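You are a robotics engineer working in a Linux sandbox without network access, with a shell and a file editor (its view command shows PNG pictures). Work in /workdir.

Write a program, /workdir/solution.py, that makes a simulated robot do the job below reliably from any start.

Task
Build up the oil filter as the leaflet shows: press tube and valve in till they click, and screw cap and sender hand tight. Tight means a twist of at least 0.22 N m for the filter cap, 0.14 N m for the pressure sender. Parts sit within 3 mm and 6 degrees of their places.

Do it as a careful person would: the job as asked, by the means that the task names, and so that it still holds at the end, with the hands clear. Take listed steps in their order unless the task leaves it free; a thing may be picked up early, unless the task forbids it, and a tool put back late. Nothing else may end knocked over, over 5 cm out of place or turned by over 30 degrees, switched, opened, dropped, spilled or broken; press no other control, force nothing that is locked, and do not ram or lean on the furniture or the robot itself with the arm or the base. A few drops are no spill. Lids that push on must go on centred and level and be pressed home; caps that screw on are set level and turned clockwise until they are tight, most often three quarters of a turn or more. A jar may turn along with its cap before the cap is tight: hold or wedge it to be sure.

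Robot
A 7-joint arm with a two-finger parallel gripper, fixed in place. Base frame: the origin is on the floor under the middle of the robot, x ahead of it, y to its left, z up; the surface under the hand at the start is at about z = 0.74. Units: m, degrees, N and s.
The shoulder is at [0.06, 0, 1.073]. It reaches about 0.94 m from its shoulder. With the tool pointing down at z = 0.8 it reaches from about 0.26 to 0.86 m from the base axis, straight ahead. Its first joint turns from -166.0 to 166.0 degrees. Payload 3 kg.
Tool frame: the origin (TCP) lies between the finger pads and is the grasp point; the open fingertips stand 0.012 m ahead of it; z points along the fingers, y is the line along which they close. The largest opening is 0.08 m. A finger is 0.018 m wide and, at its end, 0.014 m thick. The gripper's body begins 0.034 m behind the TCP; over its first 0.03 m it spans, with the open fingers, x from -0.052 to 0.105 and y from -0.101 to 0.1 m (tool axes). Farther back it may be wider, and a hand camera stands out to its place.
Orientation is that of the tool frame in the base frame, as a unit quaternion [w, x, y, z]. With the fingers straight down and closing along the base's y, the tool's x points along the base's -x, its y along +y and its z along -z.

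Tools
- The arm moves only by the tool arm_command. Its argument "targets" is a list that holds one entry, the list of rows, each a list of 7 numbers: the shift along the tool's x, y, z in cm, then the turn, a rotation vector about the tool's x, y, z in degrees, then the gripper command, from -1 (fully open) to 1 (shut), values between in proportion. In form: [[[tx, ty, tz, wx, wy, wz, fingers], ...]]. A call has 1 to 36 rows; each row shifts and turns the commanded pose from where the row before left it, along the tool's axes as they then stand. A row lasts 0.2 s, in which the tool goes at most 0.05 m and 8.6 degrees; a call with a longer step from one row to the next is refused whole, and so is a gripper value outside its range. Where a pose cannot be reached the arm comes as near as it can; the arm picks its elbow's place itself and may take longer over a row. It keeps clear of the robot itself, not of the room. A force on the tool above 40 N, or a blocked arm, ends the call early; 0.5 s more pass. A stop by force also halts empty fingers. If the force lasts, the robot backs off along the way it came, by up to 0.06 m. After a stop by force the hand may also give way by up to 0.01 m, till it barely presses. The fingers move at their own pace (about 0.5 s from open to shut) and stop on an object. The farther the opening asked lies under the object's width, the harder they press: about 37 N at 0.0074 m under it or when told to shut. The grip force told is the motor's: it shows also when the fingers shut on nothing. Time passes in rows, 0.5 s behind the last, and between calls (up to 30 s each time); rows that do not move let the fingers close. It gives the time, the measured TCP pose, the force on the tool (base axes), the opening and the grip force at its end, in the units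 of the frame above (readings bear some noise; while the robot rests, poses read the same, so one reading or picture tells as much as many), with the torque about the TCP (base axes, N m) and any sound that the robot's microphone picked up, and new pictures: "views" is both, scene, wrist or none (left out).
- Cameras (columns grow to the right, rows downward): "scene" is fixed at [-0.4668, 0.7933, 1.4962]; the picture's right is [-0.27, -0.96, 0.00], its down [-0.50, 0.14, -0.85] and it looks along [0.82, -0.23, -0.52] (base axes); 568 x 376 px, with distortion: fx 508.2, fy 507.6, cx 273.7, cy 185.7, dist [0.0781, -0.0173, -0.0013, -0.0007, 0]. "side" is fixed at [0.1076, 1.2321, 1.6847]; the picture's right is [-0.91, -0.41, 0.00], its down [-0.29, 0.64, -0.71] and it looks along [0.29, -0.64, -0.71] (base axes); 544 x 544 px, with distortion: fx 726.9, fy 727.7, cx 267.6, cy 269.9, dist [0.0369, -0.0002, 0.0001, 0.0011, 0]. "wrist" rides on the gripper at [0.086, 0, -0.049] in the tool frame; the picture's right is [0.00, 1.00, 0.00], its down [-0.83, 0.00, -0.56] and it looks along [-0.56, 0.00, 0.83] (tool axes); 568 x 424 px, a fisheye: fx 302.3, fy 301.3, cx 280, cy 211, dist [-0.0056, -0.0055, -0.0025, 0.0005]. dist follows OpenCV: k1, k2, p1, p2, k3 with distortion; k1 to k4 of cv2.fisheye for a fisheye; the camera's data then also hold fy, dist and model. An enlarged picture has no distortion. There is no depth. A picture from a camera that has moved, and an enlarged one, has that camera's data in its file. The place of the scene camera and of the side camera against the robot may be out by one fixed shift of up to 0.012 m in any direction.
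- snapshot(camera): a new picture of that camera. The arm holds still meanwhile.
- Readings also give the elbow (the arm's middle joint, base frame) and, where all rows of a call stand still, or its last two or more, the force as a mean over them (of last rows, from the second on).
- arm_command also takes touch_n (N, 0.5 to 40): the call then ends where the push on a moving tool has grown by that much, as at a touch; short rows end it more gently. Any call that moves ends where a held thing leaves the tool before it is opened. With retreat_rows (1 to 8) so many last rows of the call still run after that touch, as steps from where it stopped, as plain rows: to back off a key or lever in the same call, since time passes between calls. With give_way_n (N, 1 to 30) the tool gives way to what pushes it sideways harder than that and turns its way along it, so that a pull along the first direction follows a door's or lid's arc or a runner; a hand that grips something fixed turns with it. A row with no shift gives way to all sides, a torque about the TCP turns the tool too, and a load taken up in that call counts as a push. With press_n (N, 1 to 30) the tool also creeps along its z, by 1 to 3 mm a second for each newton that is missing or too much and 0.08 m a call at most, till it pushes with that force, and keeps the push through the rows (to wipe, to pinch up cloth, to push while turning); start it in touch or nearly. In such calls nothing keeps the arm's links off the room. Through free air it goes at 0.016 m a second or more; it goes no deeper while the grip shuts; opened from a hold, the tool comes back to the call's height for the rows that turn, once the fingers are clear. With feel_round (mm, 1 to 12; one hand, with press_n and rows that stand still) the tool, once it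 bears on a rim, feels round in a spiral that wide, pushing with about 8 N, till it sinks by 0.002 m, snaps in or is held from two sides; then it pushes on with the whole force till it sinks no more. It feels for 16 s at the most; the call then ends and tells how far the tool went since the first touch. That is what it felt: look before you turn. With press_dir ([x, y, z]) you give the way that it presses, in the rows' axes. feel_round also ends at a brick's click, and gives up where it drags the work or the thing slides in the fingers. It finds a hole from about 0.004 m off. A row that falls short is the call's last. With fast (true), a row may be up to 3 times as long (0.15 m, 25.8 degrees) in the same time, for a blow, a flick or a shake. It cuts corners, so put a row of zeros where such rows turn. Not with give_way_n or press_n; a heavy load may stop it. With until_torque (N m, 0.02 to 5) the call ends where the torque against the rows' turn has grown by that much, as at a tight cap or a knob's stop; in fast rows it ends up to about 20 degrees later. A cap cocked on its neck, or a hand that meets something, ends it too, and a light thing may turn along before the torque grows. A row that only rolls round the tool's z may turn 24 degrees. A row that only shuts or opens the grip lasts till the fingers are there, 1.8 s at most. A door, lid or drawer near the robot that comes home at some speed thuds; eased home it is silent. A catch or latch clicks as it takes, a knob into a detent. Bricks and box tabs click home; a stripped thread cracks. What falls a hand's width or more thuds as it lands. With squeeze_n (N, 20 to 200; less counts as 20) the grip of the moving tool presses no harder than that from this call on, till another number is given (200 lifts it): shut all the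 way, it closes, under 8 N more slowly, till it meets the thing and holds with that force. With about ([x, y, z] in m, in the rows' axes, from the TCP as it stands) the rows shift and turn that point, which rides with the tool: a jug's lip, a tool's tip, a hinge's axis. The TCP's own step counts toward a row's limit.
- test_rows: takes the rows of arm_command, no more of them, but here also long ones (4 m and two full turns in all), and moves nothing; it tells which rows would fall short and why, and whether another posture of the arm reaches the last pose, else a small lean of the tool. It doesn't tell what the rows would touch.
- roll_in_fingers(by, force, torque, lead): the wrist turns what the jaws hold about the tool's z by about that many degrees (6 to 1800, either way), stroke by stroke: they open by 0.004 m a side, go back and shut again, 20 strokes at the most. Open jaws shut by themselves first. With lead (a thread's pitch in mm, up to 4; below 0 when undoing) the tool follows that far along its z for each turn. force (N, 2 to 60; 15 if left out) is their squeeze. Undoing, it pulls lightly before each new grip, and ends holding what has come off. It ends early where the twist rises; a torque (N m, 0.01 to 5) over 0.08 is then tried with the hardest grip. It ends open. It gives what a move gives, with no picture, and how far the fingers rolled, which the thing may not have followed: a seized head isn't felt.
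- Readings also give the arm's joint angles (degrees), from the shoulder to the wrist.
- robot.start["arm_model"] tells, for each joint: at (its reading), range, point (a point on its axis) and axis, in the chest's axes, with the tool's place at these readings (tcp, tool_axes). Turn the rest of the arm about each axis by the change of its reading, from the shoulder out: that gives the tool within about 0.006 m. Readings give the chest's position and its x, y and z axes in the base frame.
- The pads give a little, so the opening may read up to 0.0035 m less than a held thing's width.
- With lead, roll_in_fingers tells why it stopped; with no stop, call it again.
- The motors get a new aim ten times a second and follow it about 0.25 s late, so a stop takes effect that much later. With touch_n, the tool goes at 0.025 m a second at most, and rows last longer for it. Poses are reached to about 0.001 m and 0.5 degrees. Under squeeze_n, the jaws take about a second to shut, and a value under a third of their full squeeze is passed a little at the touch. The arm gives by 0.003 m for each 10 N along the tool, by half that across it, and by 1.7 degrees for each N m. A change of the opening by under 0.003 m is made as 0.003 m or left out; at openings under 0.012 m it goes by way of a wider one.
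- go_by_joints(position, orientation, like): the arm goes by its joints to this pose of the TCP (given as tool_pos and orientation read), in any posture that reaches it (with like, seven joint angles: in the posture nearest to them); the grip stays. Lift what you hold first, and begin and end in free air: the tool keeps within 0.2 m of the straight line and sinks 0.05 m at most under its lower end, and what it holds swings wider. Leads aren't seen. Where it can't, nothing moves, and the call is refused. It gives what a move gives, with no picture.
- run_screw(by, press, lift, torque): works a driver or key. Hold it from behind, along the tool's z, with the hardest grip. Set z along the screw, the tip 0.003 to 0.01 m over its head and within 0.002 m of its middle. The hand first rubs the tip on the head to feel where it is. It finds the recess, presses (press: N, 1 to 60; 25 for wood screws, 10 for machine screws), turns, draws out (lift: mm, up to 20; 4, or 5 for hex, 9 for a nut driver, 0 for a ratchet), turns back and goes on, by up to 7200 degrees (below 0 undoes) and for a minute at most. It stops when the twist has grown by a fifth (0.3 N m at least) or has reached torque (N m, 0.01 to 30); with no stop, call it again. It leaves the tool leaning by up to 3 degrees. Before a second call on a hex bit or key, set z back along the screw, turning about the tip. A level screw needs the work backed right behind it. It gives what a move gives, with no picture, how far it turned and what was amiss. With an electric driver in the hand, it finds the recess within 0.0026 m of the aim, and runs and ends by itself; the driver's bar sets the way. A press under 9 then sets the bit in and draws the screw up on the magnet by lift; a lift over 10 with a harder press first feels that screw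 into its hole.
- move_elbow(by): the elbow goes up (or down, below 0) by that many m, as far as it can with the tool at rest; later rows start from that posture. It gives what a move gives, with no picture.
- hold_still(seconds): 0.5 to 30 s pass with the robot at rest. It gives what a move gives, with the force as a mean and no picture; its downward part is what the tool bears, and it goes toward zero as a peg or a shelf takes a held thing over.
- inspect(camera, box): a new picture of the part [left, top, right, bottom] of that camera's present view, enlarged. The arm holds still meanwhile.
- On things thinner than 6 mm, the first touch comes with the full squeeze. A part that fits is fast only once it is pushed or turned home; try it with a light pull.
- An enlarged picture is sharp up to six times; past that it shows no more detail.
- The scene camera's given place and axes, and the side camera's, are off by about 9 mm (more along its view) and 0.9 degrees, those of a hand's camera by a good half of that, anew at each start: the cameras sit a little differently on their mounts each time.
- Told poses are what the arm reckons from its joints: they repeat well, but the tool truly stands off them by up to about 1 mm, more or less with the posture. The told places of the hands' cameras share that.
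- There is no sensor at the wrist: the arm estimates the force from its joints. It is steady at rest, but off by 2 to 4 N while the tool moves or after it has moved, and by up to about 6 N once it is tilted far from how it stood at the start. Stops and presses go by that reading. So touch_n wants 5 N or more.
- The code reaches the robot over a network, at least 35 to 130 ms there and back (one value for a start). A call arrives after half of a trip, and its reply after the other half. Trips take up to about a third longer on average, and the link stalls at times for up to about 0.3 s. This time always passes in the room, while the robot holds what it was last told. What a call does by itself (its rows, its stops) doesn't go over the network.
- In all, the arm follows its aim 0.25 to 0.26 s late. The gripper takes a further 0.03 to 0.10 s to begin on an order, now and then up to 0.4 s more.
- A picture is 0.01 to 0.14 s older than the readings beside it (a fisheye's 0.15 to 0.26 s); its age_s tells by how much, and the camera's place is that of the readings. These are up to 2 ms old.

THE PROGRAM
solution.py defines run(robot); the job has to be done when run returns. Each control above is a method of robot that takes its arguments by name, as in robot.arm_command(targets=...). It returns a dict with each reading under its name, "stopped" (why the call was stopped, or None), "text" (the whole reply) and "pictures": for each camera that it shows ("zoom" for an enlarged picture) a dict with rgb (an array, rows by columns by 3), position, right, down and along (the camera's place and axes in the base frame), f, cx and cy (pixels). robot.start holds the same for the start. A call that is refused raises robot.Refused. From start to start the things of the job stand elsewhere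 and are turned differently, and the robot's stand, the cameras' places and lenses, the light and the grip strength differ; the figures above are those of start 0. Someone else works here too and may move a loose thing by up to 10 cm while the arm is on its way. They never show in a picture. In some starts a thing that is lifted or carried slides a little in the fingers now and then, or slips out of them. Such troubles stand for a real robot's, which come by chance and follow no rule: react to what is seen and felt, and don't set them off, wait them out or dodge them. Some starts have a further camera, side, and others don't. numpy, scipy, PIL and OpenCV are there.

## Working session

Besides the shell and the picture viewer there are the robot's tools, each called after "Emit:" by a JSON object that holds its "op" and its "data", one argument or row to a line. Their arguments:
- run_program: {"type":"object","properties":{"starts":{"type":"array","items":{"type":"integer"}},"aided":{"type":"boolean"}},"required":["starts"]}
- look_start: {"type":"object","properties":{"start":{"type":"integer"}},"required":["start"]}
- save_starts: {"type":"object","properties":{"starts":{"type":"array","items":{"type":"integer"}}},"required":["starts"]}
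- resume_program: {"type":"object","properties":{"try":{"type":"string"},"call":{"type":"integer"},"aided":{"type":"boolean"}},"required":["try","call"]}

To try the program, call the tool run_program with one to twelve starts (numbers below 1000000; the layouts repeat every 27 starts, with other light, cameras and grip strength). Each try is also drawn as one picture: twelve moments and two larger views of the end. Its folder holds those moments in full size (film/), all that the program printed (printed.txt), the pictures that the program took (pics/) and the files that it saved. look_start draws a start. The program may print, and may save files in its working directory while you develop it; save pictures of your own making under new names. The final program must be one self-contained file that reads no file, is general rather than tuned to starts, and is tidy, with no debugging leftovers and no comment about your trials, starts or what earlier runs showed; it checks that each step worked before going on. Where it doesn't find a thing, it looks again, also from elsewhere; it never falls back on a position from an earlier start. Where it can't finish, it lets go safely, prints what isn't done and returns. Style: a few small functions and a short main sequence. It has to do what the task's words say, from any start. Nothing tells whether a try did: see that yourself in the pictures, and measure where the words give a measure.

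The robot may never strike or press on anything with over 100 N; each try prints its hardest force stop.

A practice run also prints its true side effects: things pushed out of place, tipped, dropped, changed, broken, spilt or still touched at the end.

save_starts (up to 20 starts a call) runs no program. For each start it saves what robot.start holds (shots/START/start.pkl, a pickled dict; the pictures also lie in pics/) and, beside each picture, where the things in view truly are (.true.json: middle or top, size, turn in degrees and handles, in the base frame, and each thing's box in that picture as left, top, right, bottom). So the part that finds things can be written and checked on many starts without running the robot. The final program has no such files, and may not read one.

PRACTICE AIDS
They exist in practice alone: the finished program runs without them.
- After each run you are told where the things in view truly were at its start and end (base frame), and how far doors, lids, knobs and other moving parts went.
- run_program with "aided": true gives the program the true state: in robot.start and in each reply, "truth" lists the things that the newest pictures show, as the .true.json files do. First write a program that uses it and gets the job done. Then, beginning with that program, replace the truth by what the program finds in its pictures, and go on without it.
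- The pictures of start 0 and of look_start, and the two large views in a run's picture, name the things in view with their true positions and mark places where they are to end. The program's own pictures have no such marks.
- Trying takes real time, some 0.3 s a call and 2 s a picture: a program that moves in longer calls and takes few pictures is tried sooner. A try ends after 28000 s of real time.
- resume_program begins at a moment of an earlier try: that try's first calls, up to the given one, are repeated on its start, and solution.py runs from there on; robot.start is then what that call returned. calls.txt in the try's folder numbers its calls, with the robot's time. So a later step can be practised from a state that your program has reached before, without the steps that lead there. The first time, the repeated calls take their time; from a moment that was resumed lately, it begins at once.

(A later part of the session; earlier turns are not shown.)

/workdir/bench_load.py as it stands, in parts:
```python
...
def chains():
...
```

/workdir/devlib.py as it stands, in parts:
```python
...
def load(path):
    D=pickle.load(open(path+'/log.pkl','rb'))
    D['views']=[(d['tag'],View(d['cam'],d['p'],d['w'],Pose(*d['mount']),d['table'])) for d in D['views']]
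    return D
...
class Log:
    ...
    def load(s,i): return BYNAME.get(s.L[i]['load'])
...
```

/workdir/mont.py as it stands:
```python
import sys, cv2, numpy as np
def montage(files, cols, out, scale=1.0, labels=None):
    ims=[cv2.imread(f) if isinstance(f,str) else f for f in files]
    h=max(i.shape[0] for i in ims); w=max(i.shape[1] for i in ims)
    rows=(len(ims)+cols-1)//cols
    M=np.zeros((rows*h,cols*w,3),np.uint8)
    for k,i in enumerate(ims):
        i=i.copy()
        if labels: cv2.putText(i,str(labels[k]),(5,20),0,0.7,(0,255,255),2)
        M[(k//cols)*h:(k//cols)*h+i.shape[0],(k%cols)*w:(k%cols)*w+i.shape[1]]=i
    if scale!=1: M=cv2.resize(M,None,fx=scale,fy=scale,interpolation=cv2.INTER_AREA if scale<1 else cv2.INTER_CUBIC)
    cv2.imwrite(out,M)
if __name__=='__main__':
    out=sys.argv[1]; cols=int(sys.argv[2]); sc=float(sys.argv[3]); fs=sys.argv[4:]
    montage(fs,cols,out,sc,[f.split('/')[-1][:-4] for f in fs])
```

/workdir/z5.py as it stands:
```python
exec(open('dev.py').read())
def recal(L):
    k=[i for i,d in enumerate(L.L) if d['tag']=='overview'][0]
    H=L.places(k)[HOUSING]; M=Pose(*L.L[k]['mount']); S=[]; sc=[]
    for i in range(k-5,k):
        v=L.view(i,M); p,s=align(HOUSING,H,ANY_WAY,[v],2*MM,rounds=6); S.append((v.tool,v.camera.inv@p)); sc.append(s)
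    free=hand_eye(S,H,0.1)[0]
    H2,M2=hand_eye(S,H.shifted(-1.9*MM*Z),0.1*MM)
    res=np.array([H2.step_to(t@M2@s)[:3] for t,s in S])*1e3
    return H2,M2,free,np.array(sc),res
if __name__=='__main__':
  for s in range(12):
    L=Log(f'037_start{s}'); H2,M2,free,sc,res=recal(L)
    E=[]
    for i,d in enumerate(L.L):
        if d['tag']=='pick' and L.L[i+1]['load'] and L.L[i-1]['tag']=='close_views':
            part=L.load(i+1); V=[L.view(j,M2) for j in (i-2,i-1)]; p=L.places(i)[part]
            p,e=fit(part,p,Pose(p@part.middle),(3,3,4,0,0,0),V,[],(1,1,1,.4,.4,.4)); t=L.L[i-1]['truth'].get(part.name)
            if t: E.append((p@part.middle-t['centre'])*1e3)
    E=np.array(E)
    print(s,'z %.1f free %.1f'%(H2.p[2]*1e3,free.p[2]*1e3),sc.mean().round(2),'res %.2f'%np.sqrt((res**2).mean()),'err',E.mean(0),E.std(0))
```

```bash
cd /workdir && cat src/g_move.py src/h_find.py
```

```text
# ---------------------------------------------------------------- moving among the things

HOVER = 0.07


def depth_in(hull, P):
    return -(P[..., :2] @ hull.equations[:, :2].T + hull.equations[:, 2]).max(-1)


class Bench:
    """What is known of the table: its height, the places of the things, points on whatever else is on it,
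    and the bounds within which there is no wall."""

    def __init__(self, arm):
        self.height, self.places, self.clutter = 0.74, {}, np.zeros((0, 3))
        hand = arm.pose @ PALM.outline
        start = np.vstack([circle(np.zeros(3), 0.3)[0], *[hand + 0.03 * heading(45 * k) for k in range(8)]])
        self.bounds = ConvexHull(start[:, :2])

    def cells(self, low, high, step, place=Pose()):
        return (place @ lattice([*low, 0], [*high, step], step)[:, :, 0]) * [1, 1, 0] + self.height * Z

    def widen(self, view):
        """Takes in the bare table that the view shows."""
        cells = self.cells((-1.2, -1.2), (1.2, 1.2), 0.01)
        bare = ndimage.binary_erosion(view.shows(cells, "wood") > 0.6, iterations=3)
        self.bounds = ConvexHull(np.vstack([self.bounds.points[self.bounds.vertices], cells[bare][:, :2]]))

    def room(self, P):
        """How far the points stay off the table and the bounds."""
        return min(P[:, 2].min() - self.height, depth_in(self.bounds, P).min())

    def ground(self, middle, reach, step):
        """Cells round a point, on the table or on the housing's plate."""
        cells = self.cells((-reach, -reach), (reach, reach), step, Pose(middle))
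        cells = cells[np.linalg.norm((cells - middle)[..., :2], axis=2) < reach]
        cells[self.under(HOUSING, cells), 2] += HOUSING.pieces[0].z1
        return cells

    def under(self, shape, cells):
        """Which of the table's cells the shape's base covers."""
        return shape.pieces[0].distance(self.places[shape].inv @ cells + 3 * MM * Z) < 0

    def seat(self, part):
        return Pose(self.places[HOUSING] @ part.seat)

    def others(self, *shapes):
        return [(shape, pose) for shape, pose in self.places.items() if shape not in shapes]

    def cloud(self, *without):
        return np.vstack([self.clutter, *[pose @ shape.skin for shape, pose in self.others(*without)]])

    def gap(self, shape, pose, cloud):
        """How far the shape stays off these and the cloud's points."""
        local = pose.inv @ cloud
        local = local[((local > shape.outline.min(0) - 0.03) & (local < shape.outline.max(0) + 0.03)).all(1)]
        return shape.distance(local).min(initial=self.room(pose @ shape.outline))

    def hand_room(self, tool, opening, cloud):
        """The room round the hand beyond the least that it needs."""
        return min(self.gap(PALM, tool, cloud) - 5 * MM, 4 * self.gap(fingers(opening), tool, cloud))

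    def arm_room(self, joints, cloud):
        balls = np.linspace(joints[3], joints[5], 8)
        return np.linalg.norm(cloud[::5, None] - balls, axis=2).min(initial=self.room(balls)) - 0.075


def comfort(arm, bench, tool, opening, cloud, lift=HOVER):
    """How well the hand can come straight down to this pose: below 0 not at all, 1 with room to spare."""
    room = 1.0
    for height in np.arange(0, lift + 0.02, 0.02):
        room = min(room, bench.hand_room(tool.shifted(height * Z), opening, cloud) / 0.012)
        if room < 0:
            return room
    above = arm.kin.posture(tool.shifted(lift * Z))
    q = None if above is None else arm.kin.solve(tool, above, ease=False)
    if q is None:
        return -1.0
    slack = (min(arm.kin.margin(q), arm.kin.margin(above)) - 4) / 12
    return min(room, slack, bench.arm_room(arm.kin.chain(q)[1], cloud) / 0.02)


def way_is_free(arm, bench, start, end, cloud):
    """Whether the arm and its load stay clear from posture to posture."""
    for q in np.linspace(start, end, int(np.abs(end - start).max() / 0.07) + 2):
        tool, joints, _ = arm.kin.chain(q)
        load = bench.gap(arm.load, tool @ arm.held, cloud) if arm.load else 1
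        if min(bench.hand_room(tool, OPEN, cloud), bench.arm_room(joints, cloud), load) < 0.012:
            return False
    return True


def raised(tool, height):
    """The pose that much higher, and drawn towards the robot where that is much."""
    return tool.shifted(height * Z - max(0, height - 0.05) * 0.6 * heading(bearing(tool.p)))


def travel(arm, bench, goal):
    """Takes the tool to the goal, going over the things by no more than is needed."""
    cloud = bench.cloud(arm.load)
    for up, down in sorted(product((0, 0.05, 0.1, 0.17, 0.25), repeat=2), key=sum):
        start, end = raised(arm.aim, up), raised(goal, down)
        here, there = arm.kin.solve(start, arm.q, ease=False), arm.kin.posture(end)
        if here is None or there is None or not way_is_free(arm, bench, here, there, cloud):
            continue
        if up:
            arm.line(raised(arm.aim, min(up, 0.05)))
            arm.line(start)
        arm.swing(end, there)
        if down and not arm.stopped:
            arm.line(raised(goal, min(down, 0.05)))
            arm.line(goal)
        if arm.stopped:
            raise Trouble("the arm was stopped on its way: " + arm.stopped)
        return
    raise NoWay("there is no free way for the arm")


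def go_to_see(arm, bench, target, distance, side=0, pitch=56, subject=None):
    """Points the camera at the target, from about so many degrees to the side and above, where nothing
    but the subject hides it."""
    cloud = bench.cloud()
    blockers = [(shape, pose.inv) for shape, pose in bench.others(subject)
                if shape.distance(pose.inv @ target[None]) > 0.012]
    for more_side, more_pitch in sorted(product(range(-120, 121, 30), (0, 12, -12, 24, -24)),
                                        key=lambda more: abs(more[0]) + 2 * abs(more[1])):
        tool = Pose(R=hand_axes(bearing(target) + side + more_side, 55.8 - pitch - more_pitch))
        eye = target - distance * (tool @ CAMERA).z
        tool = tool.shifted(eye - tool @ CAMERA.p)
        if any(shape.hides(into @ target[None], into @ eye)[0] for shape, into in blockers):
            continue
        if bench.hand_room(tool, OPEN, cloud) > 0.02 and comfort(arm, bench, tool, OPEN, cloud, 0) > 0.4:
            return travel(arm, bench, tool)
    raise NoWay("there is no place to look from")


def descend(arm, tool):
    """Comes down to this pose, slowly towards the end, or else to a light touch."""
    arm.line(tool.shifted(0.012 * Z), 0.01, touch_n=8)
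    if not arm.stopped:
        arm.line(tool, 2.5 * MM, touch_n=7)
    if arm.stopped:
        arm.ease_off()


def fingertips(tilt=0, x=0):
    """The pose of a hand whose shut fingers touch the origin, x mm off the middle of their ends."""
    return Pose(R=hand_axes(0, tilt)) @ Pose(np.array([-x, 0, -12.2]) * MM)


def touch_with_fingertips(arm, bench, tool):
    """Brings the shut fingers down till they bear on something, with the tool in about this pose."""
    arm.grip(0, 20)
    travel(arm, bench, tool.shifted(HOVER * Z))
    arm.line(tool.shifted(0.01 * Z), 0.01, touch_n=8)
    if not arm.stopped:
        arm.line(tool.shifted(-0.01 * Z), 2 * MM, touch_n=7)


# ---------------------------------------------------------------- finding the housing

ANY_WAY = np.diag([0.01, 0.01, 0.01, 0.05, 0.05, 0.05])


def sweep(arm, bench):
    """Views from where the hand is, and from other places over the table."""
    yield arm.look()
    for side in (0, -30, 30, -60, 60, -15, 15, -45, 45):
        middle = bench.bounds.points[bench.bounds.vertices].mean(0)
        try:
            go_to_see(arm, bench, 0.68 * heading(bearing(middle) + side) + bench.height * Z, 0.46, pitch=60)
        except NoWay:
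            continue
        yield arm.look()


def spot_housing(bench, view, least):
    bench.widen(view)
    cells = bench.cells((-0.9, -0.9), (0.9, 0.9), 0.01)
    cells = cells[np.abs(np.linalg.norm(cells[..., :2], axis=2) - 0.6) < 0.3]
    score, guess = scan(HOUSING, Pose(-HOUSING.middle * [1, 1, 0]), range(0, 360, 15), cells, [view])[0]
    debug("spot", score, guess.p, bearing(guess.R[:, 0]))
    if score < least:
        raise NotSeen("the housing")
    return guess


def hand_eye(sightings, guess, doubt):
    """The housing's pose and the camera's mount that best suit the sightings, each the tool's pose and what the
    camera saw. doubt is how far the height of the guess may be off."""
    def unpack(x):
        return guess.nudged(np.r_[x[:3], 0, 0, x[3]]), CAMERA.nudged(x[4:])

    def misfit(x):
        housing, mount = unpack(x)
        errors = [housing.step_to(tool @ mount @ seen) / np.repeat([0.6 * MM, 0.004], 3) for tool, seen in sightings]
        return np.r_[np.ravel(errors), x[2] / doubt, x[4:] / np.repeat([6 * MM, 0.008], 3)]

    return unpack(least_squares(misfit, np.zeros(10)).x)


def feel_height(arm, bench, housing):
    """The housing's pose at the height where a touch on its neck finds it."""
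    neck = HOUSING.pieces[3]
    rim = housing.p + neck.z1 * Z - neck.bore * heading(bearing(housing.p))
    tool = Pose(rim, frame(Z, rim)) @ fingertips()
    touch_with_fingertips(arm, bench, tool)
    debug("touch", arm.pose.p[2] * 1000, arm.force)
    arm.press(7)
    debug("touch", arm.pose.p[2] * 1000, arm.force)
    rise = arm.pose.p[2] - tool.p[2]
    arm.shift(HOVER * Z)
    arm.grip(OPEN)
    return housing.shifted(rise * Z)


def measure_housing(arm, bench, guess):
    """Takes the housing's pose and the camera's mount from pictures from several sides."""
    go_to_see(arm, bench, guess @ HOUSING.middle, 0.36, pitch=60)
    guess, sightings = spot_housing(bench, arm.look(), 0.25), []
    shifts = lattice([-0.03, -0.03, 0], [0.031, 0.031, MM], 3 * MM).reshape(-1, 3)
    for distance, side, pitch in ((0.33, 0, 42), (0.25, 75, 52), (0.25, -75, 52), (0.21, 0, 68), (0.36, 0, 60)):
        go_to_see(arm, bench, guess @ HOUSING.middle, distance, side, pitch)
        view = arm.look(guess @ HOUSING.middle, 0.11)
        nearer = guess.shifted(shifts[likeness(HOUSING, guess, shifts, [view], 300).argmax()])
        pose, score = align(HOUSING, nearer, ANY_WAY, [view], 4 * MM, rounds=8)
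        debug("  cal", score, pose.p)
        if score > 0.7:
            sightings.append((view.tool, view.camera.inv @ pose))
            guess, arm.mount = hand_eye(sightings, guess, 0.1)
        elif not sightings:
            break
    if len(sightings) < 4:
        arm.mount = CAMERA
        raise NotSeen("the housing")
    debug("housing", guess.p * 1000, bearing(guess.R[:, 0]), CAMERA.step_to(arm.mount) * 1000)
    guess, arm.mount = hand_eye(sightings, feel_height(arm, bench, guess), 0.1 * MM)
    debug("housing", guess.p * 1000, bearing(guess.R[:, 0]), CAMERA.step_to(arm.mount) * 1000)
    bench.height, bench.places[HOUSING] = guess.p[2], guess


def find_housing(arm, bench):
    for view in sweep(arm, bench):
        with suppress(NoWay, NotSeen):
            return measure_housing(arm, bench, spot_housing(bench, view, 0.36))
    raise NotSeen("the housing")


# ---------------------------------------------------------------- finding the parts

def overview(arm, bench, wider):
    """Whole pictures of the table round the housing."""
    stations = [(-0.15, 0.05, 60), (0.04, 0.05, 72), (0.22, 0.05, 60)]
    if wider:
        stations += [(0.35, -0.1, 70), (0.05, -0.15, 80), (-0.3, -0.1, 70)]
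    views = []
    for along, out, pitch in stations:
        target = bench.places[HOUSING] @ (along * X)
        with suppress(NoWay):
            go_to_see(arm, bench, target + out * heading(bearing(target)), 0.43, pitch=pitch)
            views.append(arm.look())
            bench.widen(views[-1])
    if not views:
        raise NoWay("there is no place to look from")
    return views


def settled(part, pose, rest):
    """The pose at the height and tilt of the rest, if it nearly has them."""
    axis, rise = turn(Z, bearing(pose.z) - bearing(rest.z)) @ rest.z, (rest @ part.middle - pose @ part.middle)[2]
    if abs(rise) > 3 * MM or angle_between(axis, pose.z) > 3.5:
        return pose
    return (pose @ Pose(part.middle)).aimed(axis).shifted(rise * Z) @ Pose(-part.middle)


def candidates(bench, part, views, cells, close):
    """The poses in which the part may rest on these cells, with their merit (2 at the best), the likeliest first.
    In close views all its rests can be told apart, and it may lean."""
    found, others = [], bench.others(part)
    if BOARD in bench.places:
        cells = np.vstack([cells, cells[bench.under(BOARD, cells)] + BOARD.pieces[0].z1 * Z])
    guesses = [entry for rest in part.rests[:None if close else 2]
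               for yaws in ([[0]] if abs(rest.z[2]) > 0.9 else [range(0, 180, 15), range(180, 360, 15)])
               for entry in scan(part, rest, yaws, cells, views, 1 if close else 2)]
    for colours, guess in guesses:
        sunk = [other.distance(place.inv @ guess @ part.skin) < -1.5 * MM for other, place in others if other != BOARD]
        if colours > max(0.15, 0.5 * max(score for score, _ in guesses)) and np.any(sunk, axis=0).mean() < 0.15:
            angles = (8 * close, 8 * close, 0) if abs(guess.z[2]) > 0.9 else (0, 14 * close, 4)
            pivot = Pose(guess @ part.middle, turn(Z, bearing(guess.z)))
            pose, edges = fit(part, guess, pivot, (3, 3, 1 + 3 * close, *angles), views, others, (1, 1, 0.4, 0.4, 0.4, 1))
            debug("  cand", part.name, colours, edges, angle_between(pose.z, Z), angle_between(guess.z, Z)) if close else 0
            found.append((colours + edges, settled(part, pose, guess)))
    return sorted(found, key=first, reverse=True)


def place_board(bench, views):
    """Finds how the board is turned under the ring."""
    middle = bench.places[RING].p * [1, 1, 0] + bench.height * Z
    ways = np.diag([0.003, 0.003, 0, 0, 0, 0.15])[[0, 1, 5]]
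    nearest = min(views, key=lambda view: np.linalg.norm(view.camera.p - middle))
    fits = [align(BOARD, Pose(middle, turn(Z, yaw)), ways, [nearest], 4 * MM, rounds=3) for yaw in range(0, 360, 12)]
    bench.places[BOARD] = align(BOARD, max(fits, key=itemgetter(1))[0], ways, views, 2 * MM, rounds=3)[0]
    debug("board", sorted([round(float(f[1]), 2) for f in fits])[::-1][:6], bearing(bench.places[BOARD].R[:, 0]))


def map_clutter(bench, views):
    """Points on whatever else is on the table. What hides a long stretch of it is a leaflet that leans back;
    the rest counts as low."""
    housing, step = bench.places[HOUSING], 0.005
    away = Pose(housing.p, frame(Z, housing.R[:, 0] * np.sign(housing.R[:, 1] @ housing.p)))
    cells = bench.cells((-0.6, -0.35), (0.6, 0.6), step, away)
    wood = np.array([view.shows(cells, "wood") for view in views])
    known = np.array([view.cover(bench.others(), 5)[view.spots(cells)] for view in views])
    bare = ndimage.binary_opening((wood > 0.4).any(0), np.ones((3, 3)))
    on_table = depth_in(ConvexHull(cells[bare][:, :2]), cells) > 0
    taken = ndimage.binary_opening(((wood > 0) & ~known).any(0) & ~bare & on_table, np.ones((3, 3)))
    long = ndimage.binary_opening(~bare, np.ones((1, 44)))
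    long = ndimage.binary_dilation(long, np.ones((7, 1))) & ~bare
    rising = np.zeros(taken.shape)
    for j in range(1, rising.shape[1]):
        card = long[:, j] & (taken[:, j] | (rising[:, j - 1] > 0))
        rising[card, j] = np.maximum(rising[card, j - 1], 0.015) + 1.75 * step
    heights = np.maximum(0.05 * taken, ndimage.grey_closing(rising.clip(0, 0.28), (15, 1)))
    beside = ndimage.minimum_filter(heights, 5)
    return np.vstack([(cells + z * Z)[::2, ::2][((heights >= z) & (beside < z + 0.01))[::2, ::2]]
                      for z in np.arange(0.01, 0.285, 0.01)])


def survey(bench, parts, views, reach):
    """Notes where these loose parts and the other things are. Returns the places where each part may be."""
    middle = bench.places[HOUSING] @ (0.08 * X)
    cells, found = bench.ground(middle, reach, 0.005), {}
    for part in parts:
        bench.places.pop(part, None)
    for part in sorted(parts, key=lambda part: -part.radius):
        entries = candidates(bench, part, views, cells, close=False)
        debug("survey", part.name, *[(round(float(m), 2), round(angle_between(p.z, Z)), (p @ part.middle * 1000).round()) for m, p in entries[:2]])
        poses = [pose for merit, pose in entries if merit > 0.8]
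        if poses:
            found[part], bench.places[part] = poses, poses[0]
    if RING in found and bench.places[RING].p[2] > bench.height + 0.015:
        place_board(bench, views)
    bench.clutter = map_clutter(bench, views)
    return found


def close_views(arm, bench, part, pose, pitch):
    """Enlarged pictures, from two sides, of where the part may be."""
    views = []
    for side in (35, -35):
        go_to_see(arm, bench, pose @ part.middle, 0.19 + part.radius, side, pitch, part)
        views.append(arm.look(pose @ part.middle, 0.04 + 0.8 * part.radius))
    return views


def squared(part, pose):
    """The pose set on end if it nearly is, with its x axis away from the robot, or else up."""
    axes = frame(np.sign(pose.z[2]) * Z, pose.p) if abs(pose.z[2]) > 0.995 else frame(pose.z, Z)
    return Pose(pose @ part.middle, axes) @ Pose(-part.middle)


def measure(arm, bench, part, guesses):
    """Looks closely at the places where the part may be, and notes its pose."""
    for guess in guesses[:3]:
        views = close_views(arm, bench, part, guess, 58)
        found = candidates(bench, part, views, bench.ground(guess @ part.middle, 0.02, 0.003), close=True)
        debug("measure", part.name, *[(round(float(m), 2), round(angle_between(p.z, Z))) for m, p in found[:3]],
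              found and found[0][1] @ part.middle * 1000, found and err(part, found[0][1]))
        if found and found[0][0] > 1.15:
            bench.places[part] = found[0][1]
            return
    raise NotSeen("the " + part.name)


Stand = namedtuple("Stand", "aside high")


def see_on_seat(arm, bench, part):
    """How far aside and how much too high the part stands on its seat; None if it is not seen there."""
    seat = bench.seat(part)
    arm.grip(OPEN)
    views = close_views(arm, bench, part, seat, 48)
    guess = seat.shifted((part.sits - part.seat[2]) / 2 * Z)
    pose, edges = max((fit(part, guess, Pose(guess @ part.middle), reach, views, bench.others(part))
                       for reach in ((2, 2, 7, 0, 0, 0), (5, 5, 12, 14, 14, 0))), key=itemgetter(1))
    colours = likeness(part, pose, np.zeros((1, 3)), views, 300)[0]
    debug("seat", part.name, edges, colours, (pose @ part.middle - seat @ part.middle) * 1000, angle_between(pose.z, Z), err(part, pose), bearing(pose.z))
    if edges < 0.58 or colours < 0.28:
        bench.places.pop(part, None)
        return None
    bench.places[part], off = pose, seat.inv @ pose
    return Stand(np.linalg.norm((off @ [0 * Z, 2 * part.middle])[:, :2], axis=1).max(),
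                 (off @ part.outline)[:, 2].max() - 2 * part.middle[2])
```

```bash
cd /workdir && cat src/i_carry.py
```

```text
# ---------------------------------------------------------------- taking and carrying the parts

def easiest(arm, bench, pose, hold, opening, cloud, most=180):
    """The most comfortable tool pose with this hold on a round thing in this pose, turned round it by so many
    degrees at the most: its comfort, and the pose."""
    best = (0.0, None)
    for spin in sorted(range(-most, most + 1, 10), key=abs):
        tool, cost = pose @ Pose(R=turn(Z, spin)) @ hold, abs(spin) / 1000
        if tool.z[2] < 0.1 and best[0] < 1 - cost:
            best = max(best, (comfort(arm, bench, tool, opening, cloud) * (1 - cost), tool), key=first)
    return best


def plan(arm, bench, part, holds, target):
    """The best way to take the part and have it at the target: its comfort, the hold, and the tool's poses
    here and there."""
    best, pose, cloud = (0.0, None, None, None), squared(part, bench.places[part]), bench.cloud(part)
    for hold, liking in zip(holds, np.linspace(1, 0.8, len(holds))):
        if best[0] < 0.9 * liking:
            ease, take = easiest(arm, bench, pose, hold, hold.opening, cloud)
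            if ease * liking > best[0]:
                ease_there, give = easiest(arm, bench, squared(part, target), hold, hold.width + 2 * MM, cloud)
                best = max(best, (min(ease, ease_there) * liking, hold, take, give), key=first)
    return best


def pick(arm, bench, part, hold, take):
    """Takes the part in this hold, with the tool in this pose, and lifts it."""
    pose = bench.places[part]
    arm.grip(OPEN)
    travel(arm, bench, take.shifted(HOVER * Z))
    view = arm.look(pose @ part.middle, 0.025 + 0.8 * part.radius)
    seen, edges = fit(part, pose, Pose(pose.p), (3, 3, 0, 0, 0, 0), [view], bench.others(part), (1, 1, 0, 0, 0, 0))
    debug("hover", edges, (seen.p - pose.p) * 1000, err(part, seen))
    if edges < 0.45:
        raise Trouble("it is no longer where it was")
    take, bench.places[part] = take.shifted(seen.p - pose.p), seen
    arm.grip(hold.opening)
    descend(arm, take)
    if arm.pose.p[2] > take.p[2] + 3 * MM:
        raise Trouble("the hand met something")
    arm.grip(0, 20)
    debug("grip", arm.width, hold.width, (arm.pose.p - take.p) * 1000, arm.force)
    if abs(arm.width - hold.width) > 2.5 * MM + 0.08 * hold.width:
        raise Trouble("the fingers did not close on it")
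    arm.load, arm.hold, arm.held = part, hold, arm.pose.inv @ seen
    arm.grip(0, part.squeeze)
    arm.shift(HOVER * Z, 0.015)
    check_load(arm)


def check_load(arm):
    if arm.width < arm.hold.width / 2:
        arm.load = None
        raise Trouble("it slipped out of the fingers")


def see_load(arm, bench):
    """Measures how the part sits in the fingers. Returns how far the housing then seems off its place."""
    part, pose, found = arm.load, arm.pose @ arm.held, []
    check_load(arm)
    view = arm.look(pose @ (part.middle / 2), 0.035 + 0.8 * part.radius)
    for swing in (0, 20, -20, 40, -40):
        guess = arm.pose @ Pose(R=turn(Y, swing)) @ arm.held
        seen, edges = fit(part, guess, arm.pose, (12, 0, 12, 0, 10, 0), [view], bench.others(part))
        found.append((edges - abs(swing) / 500, seen))
        if found[0][0] > 0.8:
            break
    edges, seen = max(found, key=first)
    housing = bench.places[HOUSING]
    there, shown = align(HOUSING, housing, ANY_WAY[:2] / 10, [view], MM, [(part, seen), *bench.others(part, HOUSING)], 4)
    step = pose.step_to(seen).reshape(2, 3) @ arm.pose.R
    debug("load", edges, np.array([f[0] for f in found]), "tool mm", step[0] * 1000, "deg", angle_between(pose.z, seen.z), "housing", shown, (there.p - housing.p)[:2] * 1000, err(part, seen))
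    if edges < 0.5:
        raise Trouble("it is not seen in the fingers")
    arm.held = arm.pose.inv @ seen
    return (there.p - housing.p) * (shown > 0.6)


def release(arm, opening):
    arm.ease_off()
    arm.load = None
    arm.grip(min(OPEN, opening))


def put_down(arm, bench, tool):
    """Sets the load down with the tool in about this pose."""
    part = arm.load
    travel(arm, bench, tool.shifted(HOVER * Z))
    check_load(arm)
    descend(arm, tool.shifted(-MM * Z))
    bench.places[part] = arm.pose @ arm.held
    release(arm, arm.hold.opening)
    arm.shift(HOVER * Z, 0.015)


# ---------------------------------------------------------------- freeing parts that are hemmed in

def hemmed_in(arm, bench, part, pose):
    """Whether the part will be hard to take in this pose, once those before it are in."""
    earlier = PARTS[:PARTS.index(part)]
    cloud = np.vstack([bench.cloud(part, *earlier), *[bench.seat(other) @ other.skin for other in earlier]])
    return all(easiest(arm, bench, squared(part, pose), hold, hold.opening, cloud)[0] < 0.25 for hold in part.holds)


def open_spots(bench, part, middle, reach):
    """Places on the table round a point, the most open and handy first."""
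    cloud, cells = bench.cloud(part)[::7], bench.ground(middle, reach, 0.02)
    room = np.linalg.norm(cells[:, None, :2] - cloud[cloud[:, 2] > bench.height + 0.004, :2], axis=2).min(1)
    room = np.minimum(room, depth_in(bench.bounds, cells)).clip(0, 0.13)
    return cells[np.argsort(0.2 * np.abs(np.linalg.norm(cells[:, :2], axis=1) - 0.58) - room)]


def carry_aside(arm, bench, part):
    """Sets the part down in the open, upright or on its side, if the hand can get at it; whether it could."""
    pose, cloud = squared(part, bench.places[part]), bench.cloud(part)
    holds = [hold for hold in part.holds + part.spare_holds if easiest(arm, bench, pose, hold, hold.opening, cloud)[0] > 0.15]
    debug("aside", part.name, len(holds))
    spots = open_spots(bench, part, bench.places[HOUSING].p, 0.26)[:30:10] if holds else []
    for spot, yaw in product(spots, (180, 120, -120)):
        target = Pose(spot, turn(Z, bearing(spot) + yaw)) @ (Pose() if pose.z[2] > 0.9 else part.rests[0])
        ease, hold, take, give = plan(arm, bench, part, holds, target)
        debug("aside", part.name, spot, yaw, ease, hold and (hold.p * 1000, hold.z, hold.width))
        if ease > 0.1 and not hemmed_in(arm, bench, part, target):
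            pick(arm, bench, part, hold, take)
            put_down(arm, bench, give)
            return True
    return False


def drag_aside(arm, bench, part):
    """Draws the part towards the open under the tips of the shut fingers, if they can get at it; whether they could."""
    pose, cloud = bench.places[part], bench.cloud(part)
    skin = pose @ part.skin
    top = skin[skin[:, 2] > skin[:, 2].max() - 1.5 * MM].mean(0)
    cloud = cloud[np.linalg.norm(cloud - top, axis=1) < 0.4]
    tall = cloud[(cloud[:, 2] > skin[:, 2].min() + 3 * MM) & (np.linalg.norm(cloud - top, axis=1) < 0.2)]
    for spot in open_spots(bench, part, top, 0.1)[:40]:
        steps = np.linspace(0, 1, 21)[:, None] * (spot - top) * [1, 1, 0]
        gaps = np.array([part.distance(pose.inv @ (tall - step)).min(initial=4 * MM) for step in steps])
        if (gaps < np.maximum.accumulate(gaps) - MM).any():
            continue
        passed = np.vstack([cloud - step for step in steps[::4]])
        for tips in (fingertips(), fingertips(30, 8)):
            ease, tool = easiest(arm, bench, Pose(top, frame(Z, top)), tips, 0, passed)
            debug("drag", part.name, ease, steps[-1])
            if ease > 0.1:
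                touch_with_fingertips(arm, bench, tool)
                arm.press(6, steps[-1])
                arm.shift(HOVER * Z, 0.015)
                return True
    return False


def make_room(arm, bench, found):
    """Moves aside a part that is hemmed in, or else one beside it; whether anything was moved."""
    movable = {part: bench.places[part] for part in found if part is not RING}
    stuck = [part for part, pose in movable.items() if hemmed_in(arm, bench, part, pose)]
    beside = [part for part, pose in movable.items() if part not in stuck
              and any(np.linalg.norm(pose.p - movable[other].p) < 0.04 + part.radius + other.radius for other in stuck)]
    for move, part in [*product([carry_aside], stuck + beside), *product([drag_aside], stuck)]:
        with suppress(NotSeen):
            measure(arm, bench, part, found[part])
            if move(arm, bench, part):
                return True
    return False
```

```bash
cd /workdir && cat src/j_job.py dbg.py; cat bench_load.py devlib.py
```

```text
# ---------------------------------------------------------------- putting the parts in

def let_in(bench, part):
    """Where the part is let go."""
    return Pose(bench.seat(part).p * [1, 1, 0] + (bench.height + (part.mouth if part is RING else part.sits)) * Z)


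def load_height(arm, bench):
    return (arm.pose @ arm.held).p[2] - bench.height


def tool_for(arm, goal):
    """The nearest pose of the tool that has the load upright at the goal."""
    return Pose(goal, (arm.aim @ arm.held).aimed(Z).R) @ arm.held.inv


def line_up(arm, bench, give):
    """Brings the load over its seat, and down to just above where it goes in."""
    part, seat = arm.load, bench.seat(arm.load)
    tops = [(pose @ shape.outline)[:, 2].max() for shape, pose in bench.others(part)
            if np.linalg.norm((pose.p - seat.p)[:2]) < 0.01]
    low = bench.height + part.mouth + 5 * MM
    clear = max(tops + [low]) + 0.02
    travel(arm, bench, give.shifted((clear - (give @ arm.held).p[2]) * Z))
    for height in (clear, low, low):
        x, y, _ = seat.p + see_load(arm, bench)
        if comfort(arm, bench, tool_for(arm, let_in(bench, part).p), arm.width, bench.cloud(part), 0.04) < -0.2:
            raise Trouble("it has slid too far in the fingers")
        arm.line(tool_for(arm, (x, y, height)), 0.01, 3, touch_n=8)
        if arm.stopped and load_height(arm, bench) > part.mouth + 0.01:
            raise Trouble("it met something on its way")


def lower(arm, bench):
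    """Lowers the load till it bears, and feels for the hole if it may be on the rim."""
    part, arm.clicked = arm.load, False
    arm.shift((part.seat[2] - 8 * MM - load_height(arm, bench)) * Z, 3 * MM, touch_n=7)
    debug("lowered", load_height(arm, bench) * 1000, arm.force, arm.clicked)
    if load_height(arm, bench) > part.sits:
        arm.press(8, feel_round=4)
        debug("felt", load_height(arm, bench) * 1000, arm.force, arm.stopped, arm.pose.p)
    check_load(arm)
    if load_height(arm, bench) > part.sits + 3 * MM * ("sank" in str(arm.stopped)):
        raise Trouble("it did not go in")


def press_till_click(arm):
    """Presses down harder and harder, but no further once the hand skids aside."""
    start = arm.pose.p
    for force in (12, 18, 24, 30, None):
        if arm.clicked or np.linalg.norm((arm.pose.p - start)[:2]) > 2.5 * MM:
            break
        if force:
            arm.press(force)
        else:
            arm.shift(-0.02 * Z, 3 * MM)
        debug(" press", force, arm.force, arm.pose.p * 1000, arm.clicked)


def drop_ring(arm, bench):
    """Lets the ring go just over the element, where the fingers end, and sees that it falls."""
    arm.shift((RING.mouth - load_height(arm, bench)) * Z, 3 * MM)
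    pose = arm.pose @ arm.held
    release(arm, 8 * MM)
    for _ in range(8):
        clings = likeness(RING, pose, lattice([-0.003] * 3, [0.004] * 3, 0.003).reshape(-1, 3), [arm.look(pose.p, 0.07)], 300).max()
        debug("clings", clings)
        if clings < 0.3:
            return
        arm.follow([arm.aim.shifted(0.006 * Z), arm.aim] * 4)


def set_in(arm, bench, part):
    """Takes the part to its seat, presses it home if it is one that clicks, and lets go; whether it is fast."""
    ease, hold, take, give = plan(arm, bench, part, part.holds, let_in(bench, part))
    debug("plan", ease, take and (round(bearing(-take.R[:, 0])), round(angle_between(take.z, -Z)), round(bearing(-give.R[:, 0])), round(angle_between(give.z, -Z))))
    if not ease:
        raise NoWay("the hand cannot get at it")
    pick(arm, bench, part, hold, take)
    line_up(arm, bench, give)
    if part is RING:
        drop_ring(arm, bench)
    else:
        lower(arm, bench)
        if part in CLICKING:
            press_till_click(arm)
        release(arm, hold.opening + 0.012)
        debug("released", arm.force, (arm.pose.p - arm.aim.p) * 1000)
    bench.places[part] = bench.seat(part)
    arm.shift(HOVER * Z, 0.012)
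    return arm.clicked if part in CLICKING else part not in THREADS


def touch_down(arm, bench, part, spot, ways, most=180):
    """Sets the shut fingers on a spot of the part, in the easiest of these ways."""
    ease, tool = max((easiest(arm, bench, spot, way, 0, bench.cloud(part), most) for way in ways), key=first)
    debug("touch", ease)
    if not ease:
        raise NoWay("the hand cannot get at it")
    touch_with_fingertips(arm, bench, tool)


def push_home(arm, bench, part):
    """Presses a part onto its seat with the tips of the shut fingers."""
    top = bench.places[part] @ (2 * part.middle)
    arm.clicked = False
    touch_down(arm, bench, part, Pose(top, frame(Z, top)), [fingertips()])
    press_till_click(arm) if part in CLICKING else arm.press(10)
    arm.shift(HOVER * Z, 0.012)
    return True


def wipe_down(arm, bench, ring):
    """Wipes the ring's high side off the housing's neck, and down beside it."""
    inward = heading(bearing(bench.places[ring].z))
    way = Pose(-25 * MM * X) @ fingertips(12, -9)
    touch_down(arm, bench, ring, Pose(bench.seat(ring).p + 0.019 * Z, frame(Z, inward)), [way, way @ Pose(R=turn(Z, 180))], 20)
    debug("wipe", arm.pose.p * 1000, arm.force)
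    arm.press(5, 4.5 * MM * heading(bearing(arm.pose.p - bench.seat(ring).p)))
    debug("wipe", arm.pose.p * 1000, arm.force)
    arm.press(6)
    debug("wipe", arm.pose.p * 1000, arm.force)
    arm.shift(HOVER * Z, 0.012)
    return True


# ---------------------------------------------------------------- screwing

class Thread:
    """How a part is screwed: the hold and the opening round it, the pitch (m), and the twist to end with (N m)."""

    def __init__(self, hold, opening, pitch, twist):
        self.hold, self.opening, self.pitch, self.twist = hold, opening, pitch, twist


CLICKING = (TUBE, VALVE)
THREADS = {CAP: Thread(Pose(0.067 * Z, hand_axes(0)), OPEN, 3 * MM, 0.55),
           SENDER: Thread(Pose(0.027 * Z, hand_axes(0, -40)), 0.04, 1.6 * MM, 0.45)}


def stroke_yaws(arm, bench, part):
    """The longest run of yaws, clockwise, through which the hand can turn the part."""
    thread, cloud, runs = THREADS[part], bench.cloud(part), [[]]
    yaws = range(360, 0, -8)
    free = [comfort(arm, bench, bench.seat(part) @ Pose(R=turn(Z, yaw)) @ thread.hold, thread.opening, cloud, 0.02) > 0.5
            for yaw in yaws]
    for yaw, fine in zip([*yaws] * 2, free * 2):
        runs = runs[:-1] + [runs[-1] + [yaw]] if fine else runs + [[]]
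    run = max(runs, key=len)[:35]
    debug("stroke", run[:1], len(run), bearing(bench.places[HOUSING].R[:, 0]))
    if len(run) < 8:
        raise NoWay("there is no room to turn it")
    return run


def tighten(arm, thread, idle):
    """Turns on by small steps; whether the twist grew enough, or the stalled hexagon began to prise the fingers open."""
    narrowest = arm.width
    for _ in range(28):
        arm.line(Pose(arm.aim.p, turn(Z, -2) @ arm.aim.R), spin=1.01, rest=2)
        narrowest = min(narrowest, arm.width)
        debug("   creep", arm.torque[2] - idle, arm.width, arm.force)
        if arm.torque[2] - idle > thread.twist or arm.width > narrowest + 1.5 * MM:
            return True
    return False


def screw(arm, bench, part):
    """Turns the part down stroke by stroke; whether it came tight."""
    thread, seat, yaws = THREADS[part], bench.seat(part), stroke_yaws(arm, bench, part)
    height, sink = bench.places[part].p[2] - seat.p[2], thread.pitch * 8 / 360

    def tools(heights):
        return [seat @ Pose(max(z, 0) * Z, turn(Z, yaw)) @ thread.hold for yaw, z in zip(yaws, heights)]

    arm.grip(thread.opening)
    travel(arm, bench, tools([height + HOVER])[0])
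    arm.line(tools([height])[0], 0.01, touch_n=8)
    if arm.stopped:
        raise Trouble("the hand met something")
    stiff = tight = False
    for _ in range(int((height + 1.5 * thread.pitch) / sink / (len(yaws) - 1)) + 4):
        idle = arm.torque[2]
        arm.grip(0)
        if arm.width < thread.opening / 2:
            raise Trouble("the fingers did not close on it")
        if stiff:
            tight, stiff = tighten(arm, thread, idle), False
        else:
            arm.follow(tools(height - sink * np.arange(len(yaws))), until_torque=0.35)
            stiff = bool(arm.stopped)
        turned = int((yaws[0] - bearing(-arm.aim.R[:, 0]) + 12) % 360 - 12) // 8
        height -= sink * turned
        debug(" stroke", turned * 8, height * 1000, arm.width, arm.force, arm.torque[2], (arm.stopped or "")[:50])
        closed = arm.torque[2]
        arm.grip(thread.opening)
        if tight:
            debug(" twist", closed - arm.torque[2])
        tight = tight and closed - arm.torque[2] > 0.6 * thread.twist
        if tight:
            break
        arm.follow(tools([height] * (max(turned, 0) + 1))[::-1])
    arm.shift(HOVER * Z, 0.012)
    return tight


# ---------------------------------------------------------------- the job

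ATTEMPTS = 10


def find(arm, bench, part):
    """Finds the part, after moving aside what is hemmed in. If it is not seen, it is sought from more places."""
    loose, wider = PARTS[PARTS.index(part):], False
    for moves_left in range(7, -1, -1):
        arm.grip(OPEN)
        found = survey(bench, loose, overview(arm, bench, wider), 0.6 if wider else 0.4)
        if moves_left and make_room(arm, bench, found):
            continue
        try:
            return measure(arm, bench, part, found.get(part, []))
        except NotSeen:
            if wider:
                break
            wider = True
    raise NotSeen("the " + part.name)


def let_go(arm, bench):
    """Puts back what the hand carries, and lifts the hand clear."""
    if arm.load and arm.width > arm.hold.width / 2:
        with suppress(Trouble):
            arm.shift(HOVER * Z, 0.012)
            return put_down(arm, bench, bench.places[arm.load] @ arm.held.inv)
    release(arm, arm.width + 0.012)
    arm.shift(HOVER * Z, 0.012)


def next_step(part, stand):
    """What is to be done with a part that stands like this on its seat."""
    if stand and part is RING:
        return wipe_down
    if not stand or stand.aside > 5 * MM:
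        return set_in
    return screw if part in THREADS else push_home


def install(arm, bench, part):
    """Gets the part onto its seat and fast, looking at it after each attempt; whether that worked."""
    stand = None
    for _ in range(ATTEMPTS):
        debug("=====", part.name, next_step(part, stand).__name__, stand and np.array(stand) * 1000, "t", time.time() - T0)
        try:
            if not stand:
                find(arm, bench, part)
            fast = next_step(part, stand)(arm, bench, part)
        except Trouble as trouble:
            print(f"{part.name}: {trouble}")
            debug("TROUBLE", trouble, arm.stopped)
            let_go(arm, bench)
            fast = False
        with suppress(Trouble):
            stand = see_on_seat(arm, bench, part)
            if fast and stand and max(stand) < 3 * MM:
                debug("done", np.array(stand) * 1000)
                return True
    return False


def main(robot):
    arm = Arm(robot)
    bench, left = Bench(arm), list(PARTS)
    try:
        find_housing(arm, bench)
        while left and install(arm, bench, left[0]):
            left.pop(0)
    except Trouble as trouble:
        print(trouble)
    print("not done: " + ", ".join(part.name for part in left) if left else "the filter is built up")


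# ---- development logging
import pickle, time, sys
np.set_printoptions(precision=2, suppress=True, linewidth=170)
LOG = []
T0 = time.time()
_look = Arm.look
def _logged(self, at=None, radius=None):
    v = _look(self, at, radius)
    cam = dict(v.lens); cam['rgb'] = cv2.imencode('.png', v.rgb)[1]
    f = sys._getframe(1)
    LOG.append(dict(tag=f.f_code.co_name, by=f.f_back.f_code.co_name, cam=cam, p=v.tool.p, w=v.opening, table=v.table,
                    mount=(self.mount.p, self.mount.R), truth=dict(TRUTH), held=self.load and (self.held.p, self.held.R), load=self.load and self.load.name,
                    clutter=BENCH[0].clutter, bounds=BENCH[0].bounds.points[BENCH[0].bounds.vertices], q=self.q,
                    places={NAME(k): (p.p, p.R) for k, p in BENCH[0].places.items()}))
    debug('  [pic %d %s]' % (len(LOG) - 1, LOG[-1]['tag']), end='')
    return v
Arm.look = _logged
BENCH = []
_init = Bench.__init__
def _binit(self, arm):
    _init(self, arm); BENCH.append(self)
Bench.__init__ = _binit
def NAME(k): return 'housing' if k is HOUSING else 'board' if k is BOARD else k.name
_note = Arm.note
def _noted(self, reply):
    _note(self, reply)
    if reply.get('heard') or 'heard' in reply['text']: debug('  HEARD', reply.get('heard'), 't', reply['t'])
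    if reply['stopped'] and 'as much as was asked' not in reply['stopped']: debug('  STOP', reply['stopped'][:110], 't', reply['t'], self.force)
Arm.note = _noted
def debug(*a, end='\n'):
    print(*[round(float(x),3) if isinstance(x,(float,np.floating)) else x for x in a],file=DBG,flush=True,end=end)
DBG=open('debug.txt','w')
TRUTH = {}
def err(part, pose):
    t = TRUTH.get(part.name)
    return '' if t is None else 'ERR %s tilt %.1f/%s' % (((pose @ part.middle - t['centre']) * 1000).round(1), angle_between(pose.z, Z), t.get('tilt'))
class Spy:
    def __init__(self, robot): self.r = robot; self.start = robot.start; self.Refused = robot.Refused
    def __getattr__(self, name):
        def call(**k):
            reply = getattr(self.r, name)(**k)
            if name in ('inspect', 'snapshot'):
                TRUTH.clear(); TRUTH.update({t['name']: t for t in reply.get('truth') or []})
            return reply
        return call
def run(robot):
    try:
        main(Spy(robot))
    finally:
        pickle.dump(dict(views=LOG), open('log.pkl', 'wb')); debug('time',time.time()-T0)
# offline benchmark of the in-hand fit: chains of see_load pictures, starting from the hold noted at the pick
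exec(open('dev.py').read())
src=open('z5.py').read(); exec(src[src.index('def recal'):src.index('if __name__')])
def chains():
    if os.path.exists('v/chains.pkl'): C=pickle.load(open('v/chains.pkl','rb'))
    else: C={}
    for run in sorted(glob.glob('runs/037_*')+glob.glob('runs/04[1-9]_*')+glob.glob('runs/0[5-9]?_*')):
        if run in C or not os.path.exists(run+'/log.pkl'): continue
        L=Log(run); out=[]
        if not any(d['tag']=='overview' for d in L.L[5:]) or L.L[0]['tag']!='sweep': C[run]=[]; continue
        M=dz=None
        if '037' in run:
            H,M=recal(L)[:2]; k=[i for i,d in enumerate(L.L) if d['tag']=='overview'][0]; dz=H.p-L.places(k)[HOUSING].p
        for i,d in enumerate(L.L):
            if d['tag']!='see_load' or d['load'] not in d['truth']: continue
            d=dict(d); d.pop('clutter',None)
            if M is not None:
                d['mount']=(M.p,M.R); d['places']={n:(p+dz,R) for n,(p,R) in d['places'].items()}
            if L.L[i-1]['tag']!='see_load':
                if M is not None:
                    v=L.view(i-1); d['held']=(d['held'][0]+v.tool.R.T@dz,d['held'][1])
                out.append([])
            d['i']=i; out[-1].append(d)
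        C[run]=out
    pickle.dump(C,open('v/chains.pkl','wb')); return C
def evaluate(fn,only=None,part_of=(0,1),verbose=2.2):
    rows=[]
    for n,(run,cs) in enumerate(chains().items()):
        if n%part_of[1]!=part_of[0]: continue
        for c in cs:
            part=BYNAME[c[0]['load']]
            if only and part not in only: continue
            L=Log.__new__(Log); L.L=c; held=L.held(0)
            for j,d in enumerate(c):
                v=L.view(j); T=d['truth'][part.name]; b=L.bench(j)
                before=(v.tool@held@part.middle-T['centre'])*1e3
                seen,info=fn(part,v,held,b); held=v.tool.inv@seen
                e=(seen@part.middle-T['centre'])*1e3@v.tool.R; tl=angle_between(seen.z,Z)
                rows.append((part.name,np.linalg.norm(e),abs(tl-T['tilt'])))
                if np.linalg.norm(e)>verbose or abs(tl-T['tilt'])>4: print(run[5:],d['i'],part.name[-6:],'before',(before@v.tool.R).round(1),'after',e.round(1),'tilt %.0f/%d'%(tl,T['tilt']),info)
    for p in PARTS:
        A=np.array([r[1:] for r in rows if r[0]==p.name])
        if len(A): print(p.name,len(A),'med %.2f p90 %.2f max %.1f tilt p90 %.1f max %.1f'%(np.median(A[:,0]),np.percentile(A[:,0],90),A[:,0].max(),np.percentile(A[:,1],90),A[:,1].max()))
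def table_of(rgb):
    t=tones(rgb).reshape(-1,3); return np.median(t[t[:,1]+t[:,2]>0.35],axis=0)
def draw(view,items,scale=2,im=None,col=(0,0,255),others=()):
    if im is None: im=cv2.resize(view.rgb[...,::-1],None,fx=scale,fy=scale,interpolation=cv2.INTER_CUBIC)
    for shape,pose in items:
        P,T=visible_edges(shape,pose,view,others)
        for u in view.pixels(pose@P):
            cv2.circle(im,tuple(int(round(c*8)) for c in (u+0.5)*scale-0.5),6,col,-1,cv2.LINE_AA,3)
    return im
def flip(im): return im[::-1,::-1].copy()
def startview(s):
    d=pickle.load(open(f'shots/{s}/start.pkl','rb')); p=d['pictures']['wrist']
    return View(p,d['tool_pos'],0.08,CAMERA,table_of(p['rgb']))
PAL=dict(wood=(90,130,170),white=(255,255,255),grey=(130,130,130),black=(20,20,20),navy=(130,50,0),blue=(255,150,0),green=(0,255,0),cream=(255,150,255),amber=(0,230,255),brown=(0,0,200),spring=(200,255,200))
def classes(v): return np.uint8(v.colours@np.array([PAL[k] for k in COLOURS]))
def truths(s):
    th={}
    for f in glob.glob(f'shots/{s%27}/pics/*.true.json'):
        for t in json.load(open(f))['things']: th[t['name']]=t
    return th
def backproject(view,uv,z):
    from scipy.optimize import least_squares
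    c=view.camera; g=c.p+c.z*(z-c.p[2])/c.z[2]
    r=least_squares(lambda x:view.pixels(np.r_[x,z])-uv,g[:2]); return np.r_[r.x,z]
H0=Pose([0.44139,0.49112,0.73955],turn(Z,-44.44))
M0=CAMERA.nudged(np.array([-4.38,-3.92,1.86,-3.41,4.92,-7.43])*MM)
def debug(*a): print(*[round(float(x),3) if isinstance(x,(float,np.floating)) else x for x in a])
def load(path):
    D=pickle.load(open(path+'/log.pkl','rb'))
    D['views']=[(d['tag'],View(d['cam'],d['p'],d['w'],Pose(*d['mount']),d['table'])) for d in D['views']]
    return D
class FakeRobot:
    def __init__(s,k): s.start=pickle.load(open(f'shots/{k%27}/start.pkl','rb')); s.start.setdefault('stopped',None); s.start.setdefault('text','')
def survey_of(s):
    run=glob.glob(f'runs/03[34]_start{s}')[-1]; D=load(run)
    if os.path.exists(run+'/cal.pkl'): H,M=[Pose(*a) for a in pickle.load(open(run+'/cal.pkl','rb'))]
    else: H=Pose(*D['housing']); v=D['views'][-1][1]; M=v.tool.inv@v.camera
    V=[v for t,v in D['views'] if t=='overview']
    for v in V: v.camera=v.tool@M
    return H,M,V

def oldlog(path):
    L=pickle.load(open(path+'/log.pkl','rb')); T=startview(0).table
    return [(d['tag'],View(d['cam'],d['p'],round(d['w'],3),M0,T)) for d in L]
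FREE=np.diag([.005,.005,.003,.05,.05,.05])

BYNAME={p.name:p for p in PARTS}; BYNAME.update(housing=HOUSING,board=BOARD)
class Log:
    def __init__(s,run):
        s.path=glob.glob(f'runs/{run}')[0] if not os.path.exists(run) else run
        s.L=pickle.load(open(s.path+'/log.pkl','rb'))['views']
    def view(s,i,mount=None):
        d=s.L[i]; cam=dict(d['cam']); cam['rgb']=cv2.imdecode(cam['rgb'],1)
        return View(cam,d['p'],d['w'],mount or Pose(*d['mount']),d['table'])
    def places(s,i): return {BYNAME[k]:Pose(*p) for k,p in s.L[i]['places'].items()}
    def held(s,i): return Pose(*s.L[i]['held'])
    def load(s,i): return BYNAME.get(s.L[i]['load'])
    def bench(s,i):
        b=Bench.__new__(Bench); b.places=s.places(i); b.height=b.places[HOUSING].p[2]; b.clutter=s.L[i].get('clutter',np.zeros((0,3)))
        b.bounds=ConvexHull(s.L[i].get('bounds',np.array([[-2,-2],[2,-2],[2,2],[-2,2.]]))); return b
    def show(s,i,scale=1):
        v=s.view(i); items=[(k,p) for k,p in s.places(i).items() if k is not s.load(i)]
        if s.load(i): items.append((s.load(i),v.tool@s.held(i)))
        im=None
        for k,p in items: im=draw(v,[(k,p)],scale,im,others=[o for o in items if o[0] is not k])
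        return flip(im if im is not None else draw(v,[],scale))
def err(*a): return ''
def why(arm,b,tool,op,cloud):
    q=arm.kin.posture(tool)
    return f"palm {min(b.gap(PALM,tool.shifted(h*Z),cloud) for h in (0,.02,.04,.06))*1e3:.0f} fing {min(b.gap(fingers(op),tool.shifted(h*Z),cloud) for h in (0,.02,.04,.06))*1e3:.1f} "+('noIK' if q is None else f"m {arm.kin.margin(q):.0f} arm {b.arm_room(arm.kin.chain(q)[1],cloud)*1e3:.0f}")
```

```bash
cd /workdir && python - <<'E'
s=open('bench_load.py').read()
s=s.replace("""    if os.path.exists('v/chains.pkl'): C=pickle.load(open('v/chains.pkl','rb'))
    else: C={}
""","""    if os.path.exists('v/chains.pkl'): C=pickle.load(open('v/chains.pkl','rb'))
    else: C={}
    n0=len(C)
""").replace("    pickle.dump(C,open('v/chains.pkl','wb')); return C","    if len(C)!=n0: pickle.dump(C,open('v/chains.pkl','wb'))\n    return C")
open('bench_load.py','w').write(s)
E
rm -f v/chains.pkl; cat dev.py | head -30; ls *.py; time python -c "
exec(open('bench_load.py').read())
C=chains(); print({k:len(v) for k,v in C.items()})"
```

```text
import pickle,glob,json,time,os,sys
for f in sorted(glob.glob('src/[a-k]_*.py')): exec(compile(open(f).read(),f,'exec'))
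from mont import montage
np.set_printoptions(precision=2,suppress=True,linewidth=170)
exec(open('devlib.py').read())
bench_load.py
dbg.py
dev.py
devlib.py
e1.py
errs.py
exp_common.py
exp_fmt.py
g1.py
g2.py
g3.py
g3b.py
g4.py
k1.py
k2.py
k3.py
k4.py
lib0.py
mont.py
p1.py
p10.py
p11.py
p12.py
p13.py
p14.py
p15.py
p16.py
p17.py
p2.py
p3.py
p4.py
p5.py
p6.py
p7.py
p8.py
p9.py
q1.py
q2.py
q3.py
q4.py
q5.py
q6.py
resume.py
solution.py
summ.py
t1.py
z1.py
z2.py
z3.py
z4.py
z5.py
z6.py
z7.py
z8.py
{'runs/037_start0': 6, 'runs/037_start1': 6, 'runs/037_start10': 6, 'runs/037_start11': 6, 'runs/037_start2': 4, 'runs/037_start3': 6, 'runs/037_start4': 6, 'runs/037_start5': 5, 'runs/037_start6': 2, 'runs/037_start7': 6, 'runs/037_start8': 5, 'runs/037_start9': 7, 'runs/041_start12': 6, 'runs/041_start14': 3, 'runs/041_start18': 5, 'runs/041_start19': 3, 'runs/041_start25': 3, 'runs/041_start32': 3, 'runs/041_start33': 3, 'runs/041_start35': 3}
real	0m9.338s
user	0m8.703s
sys	0m0.712s
```

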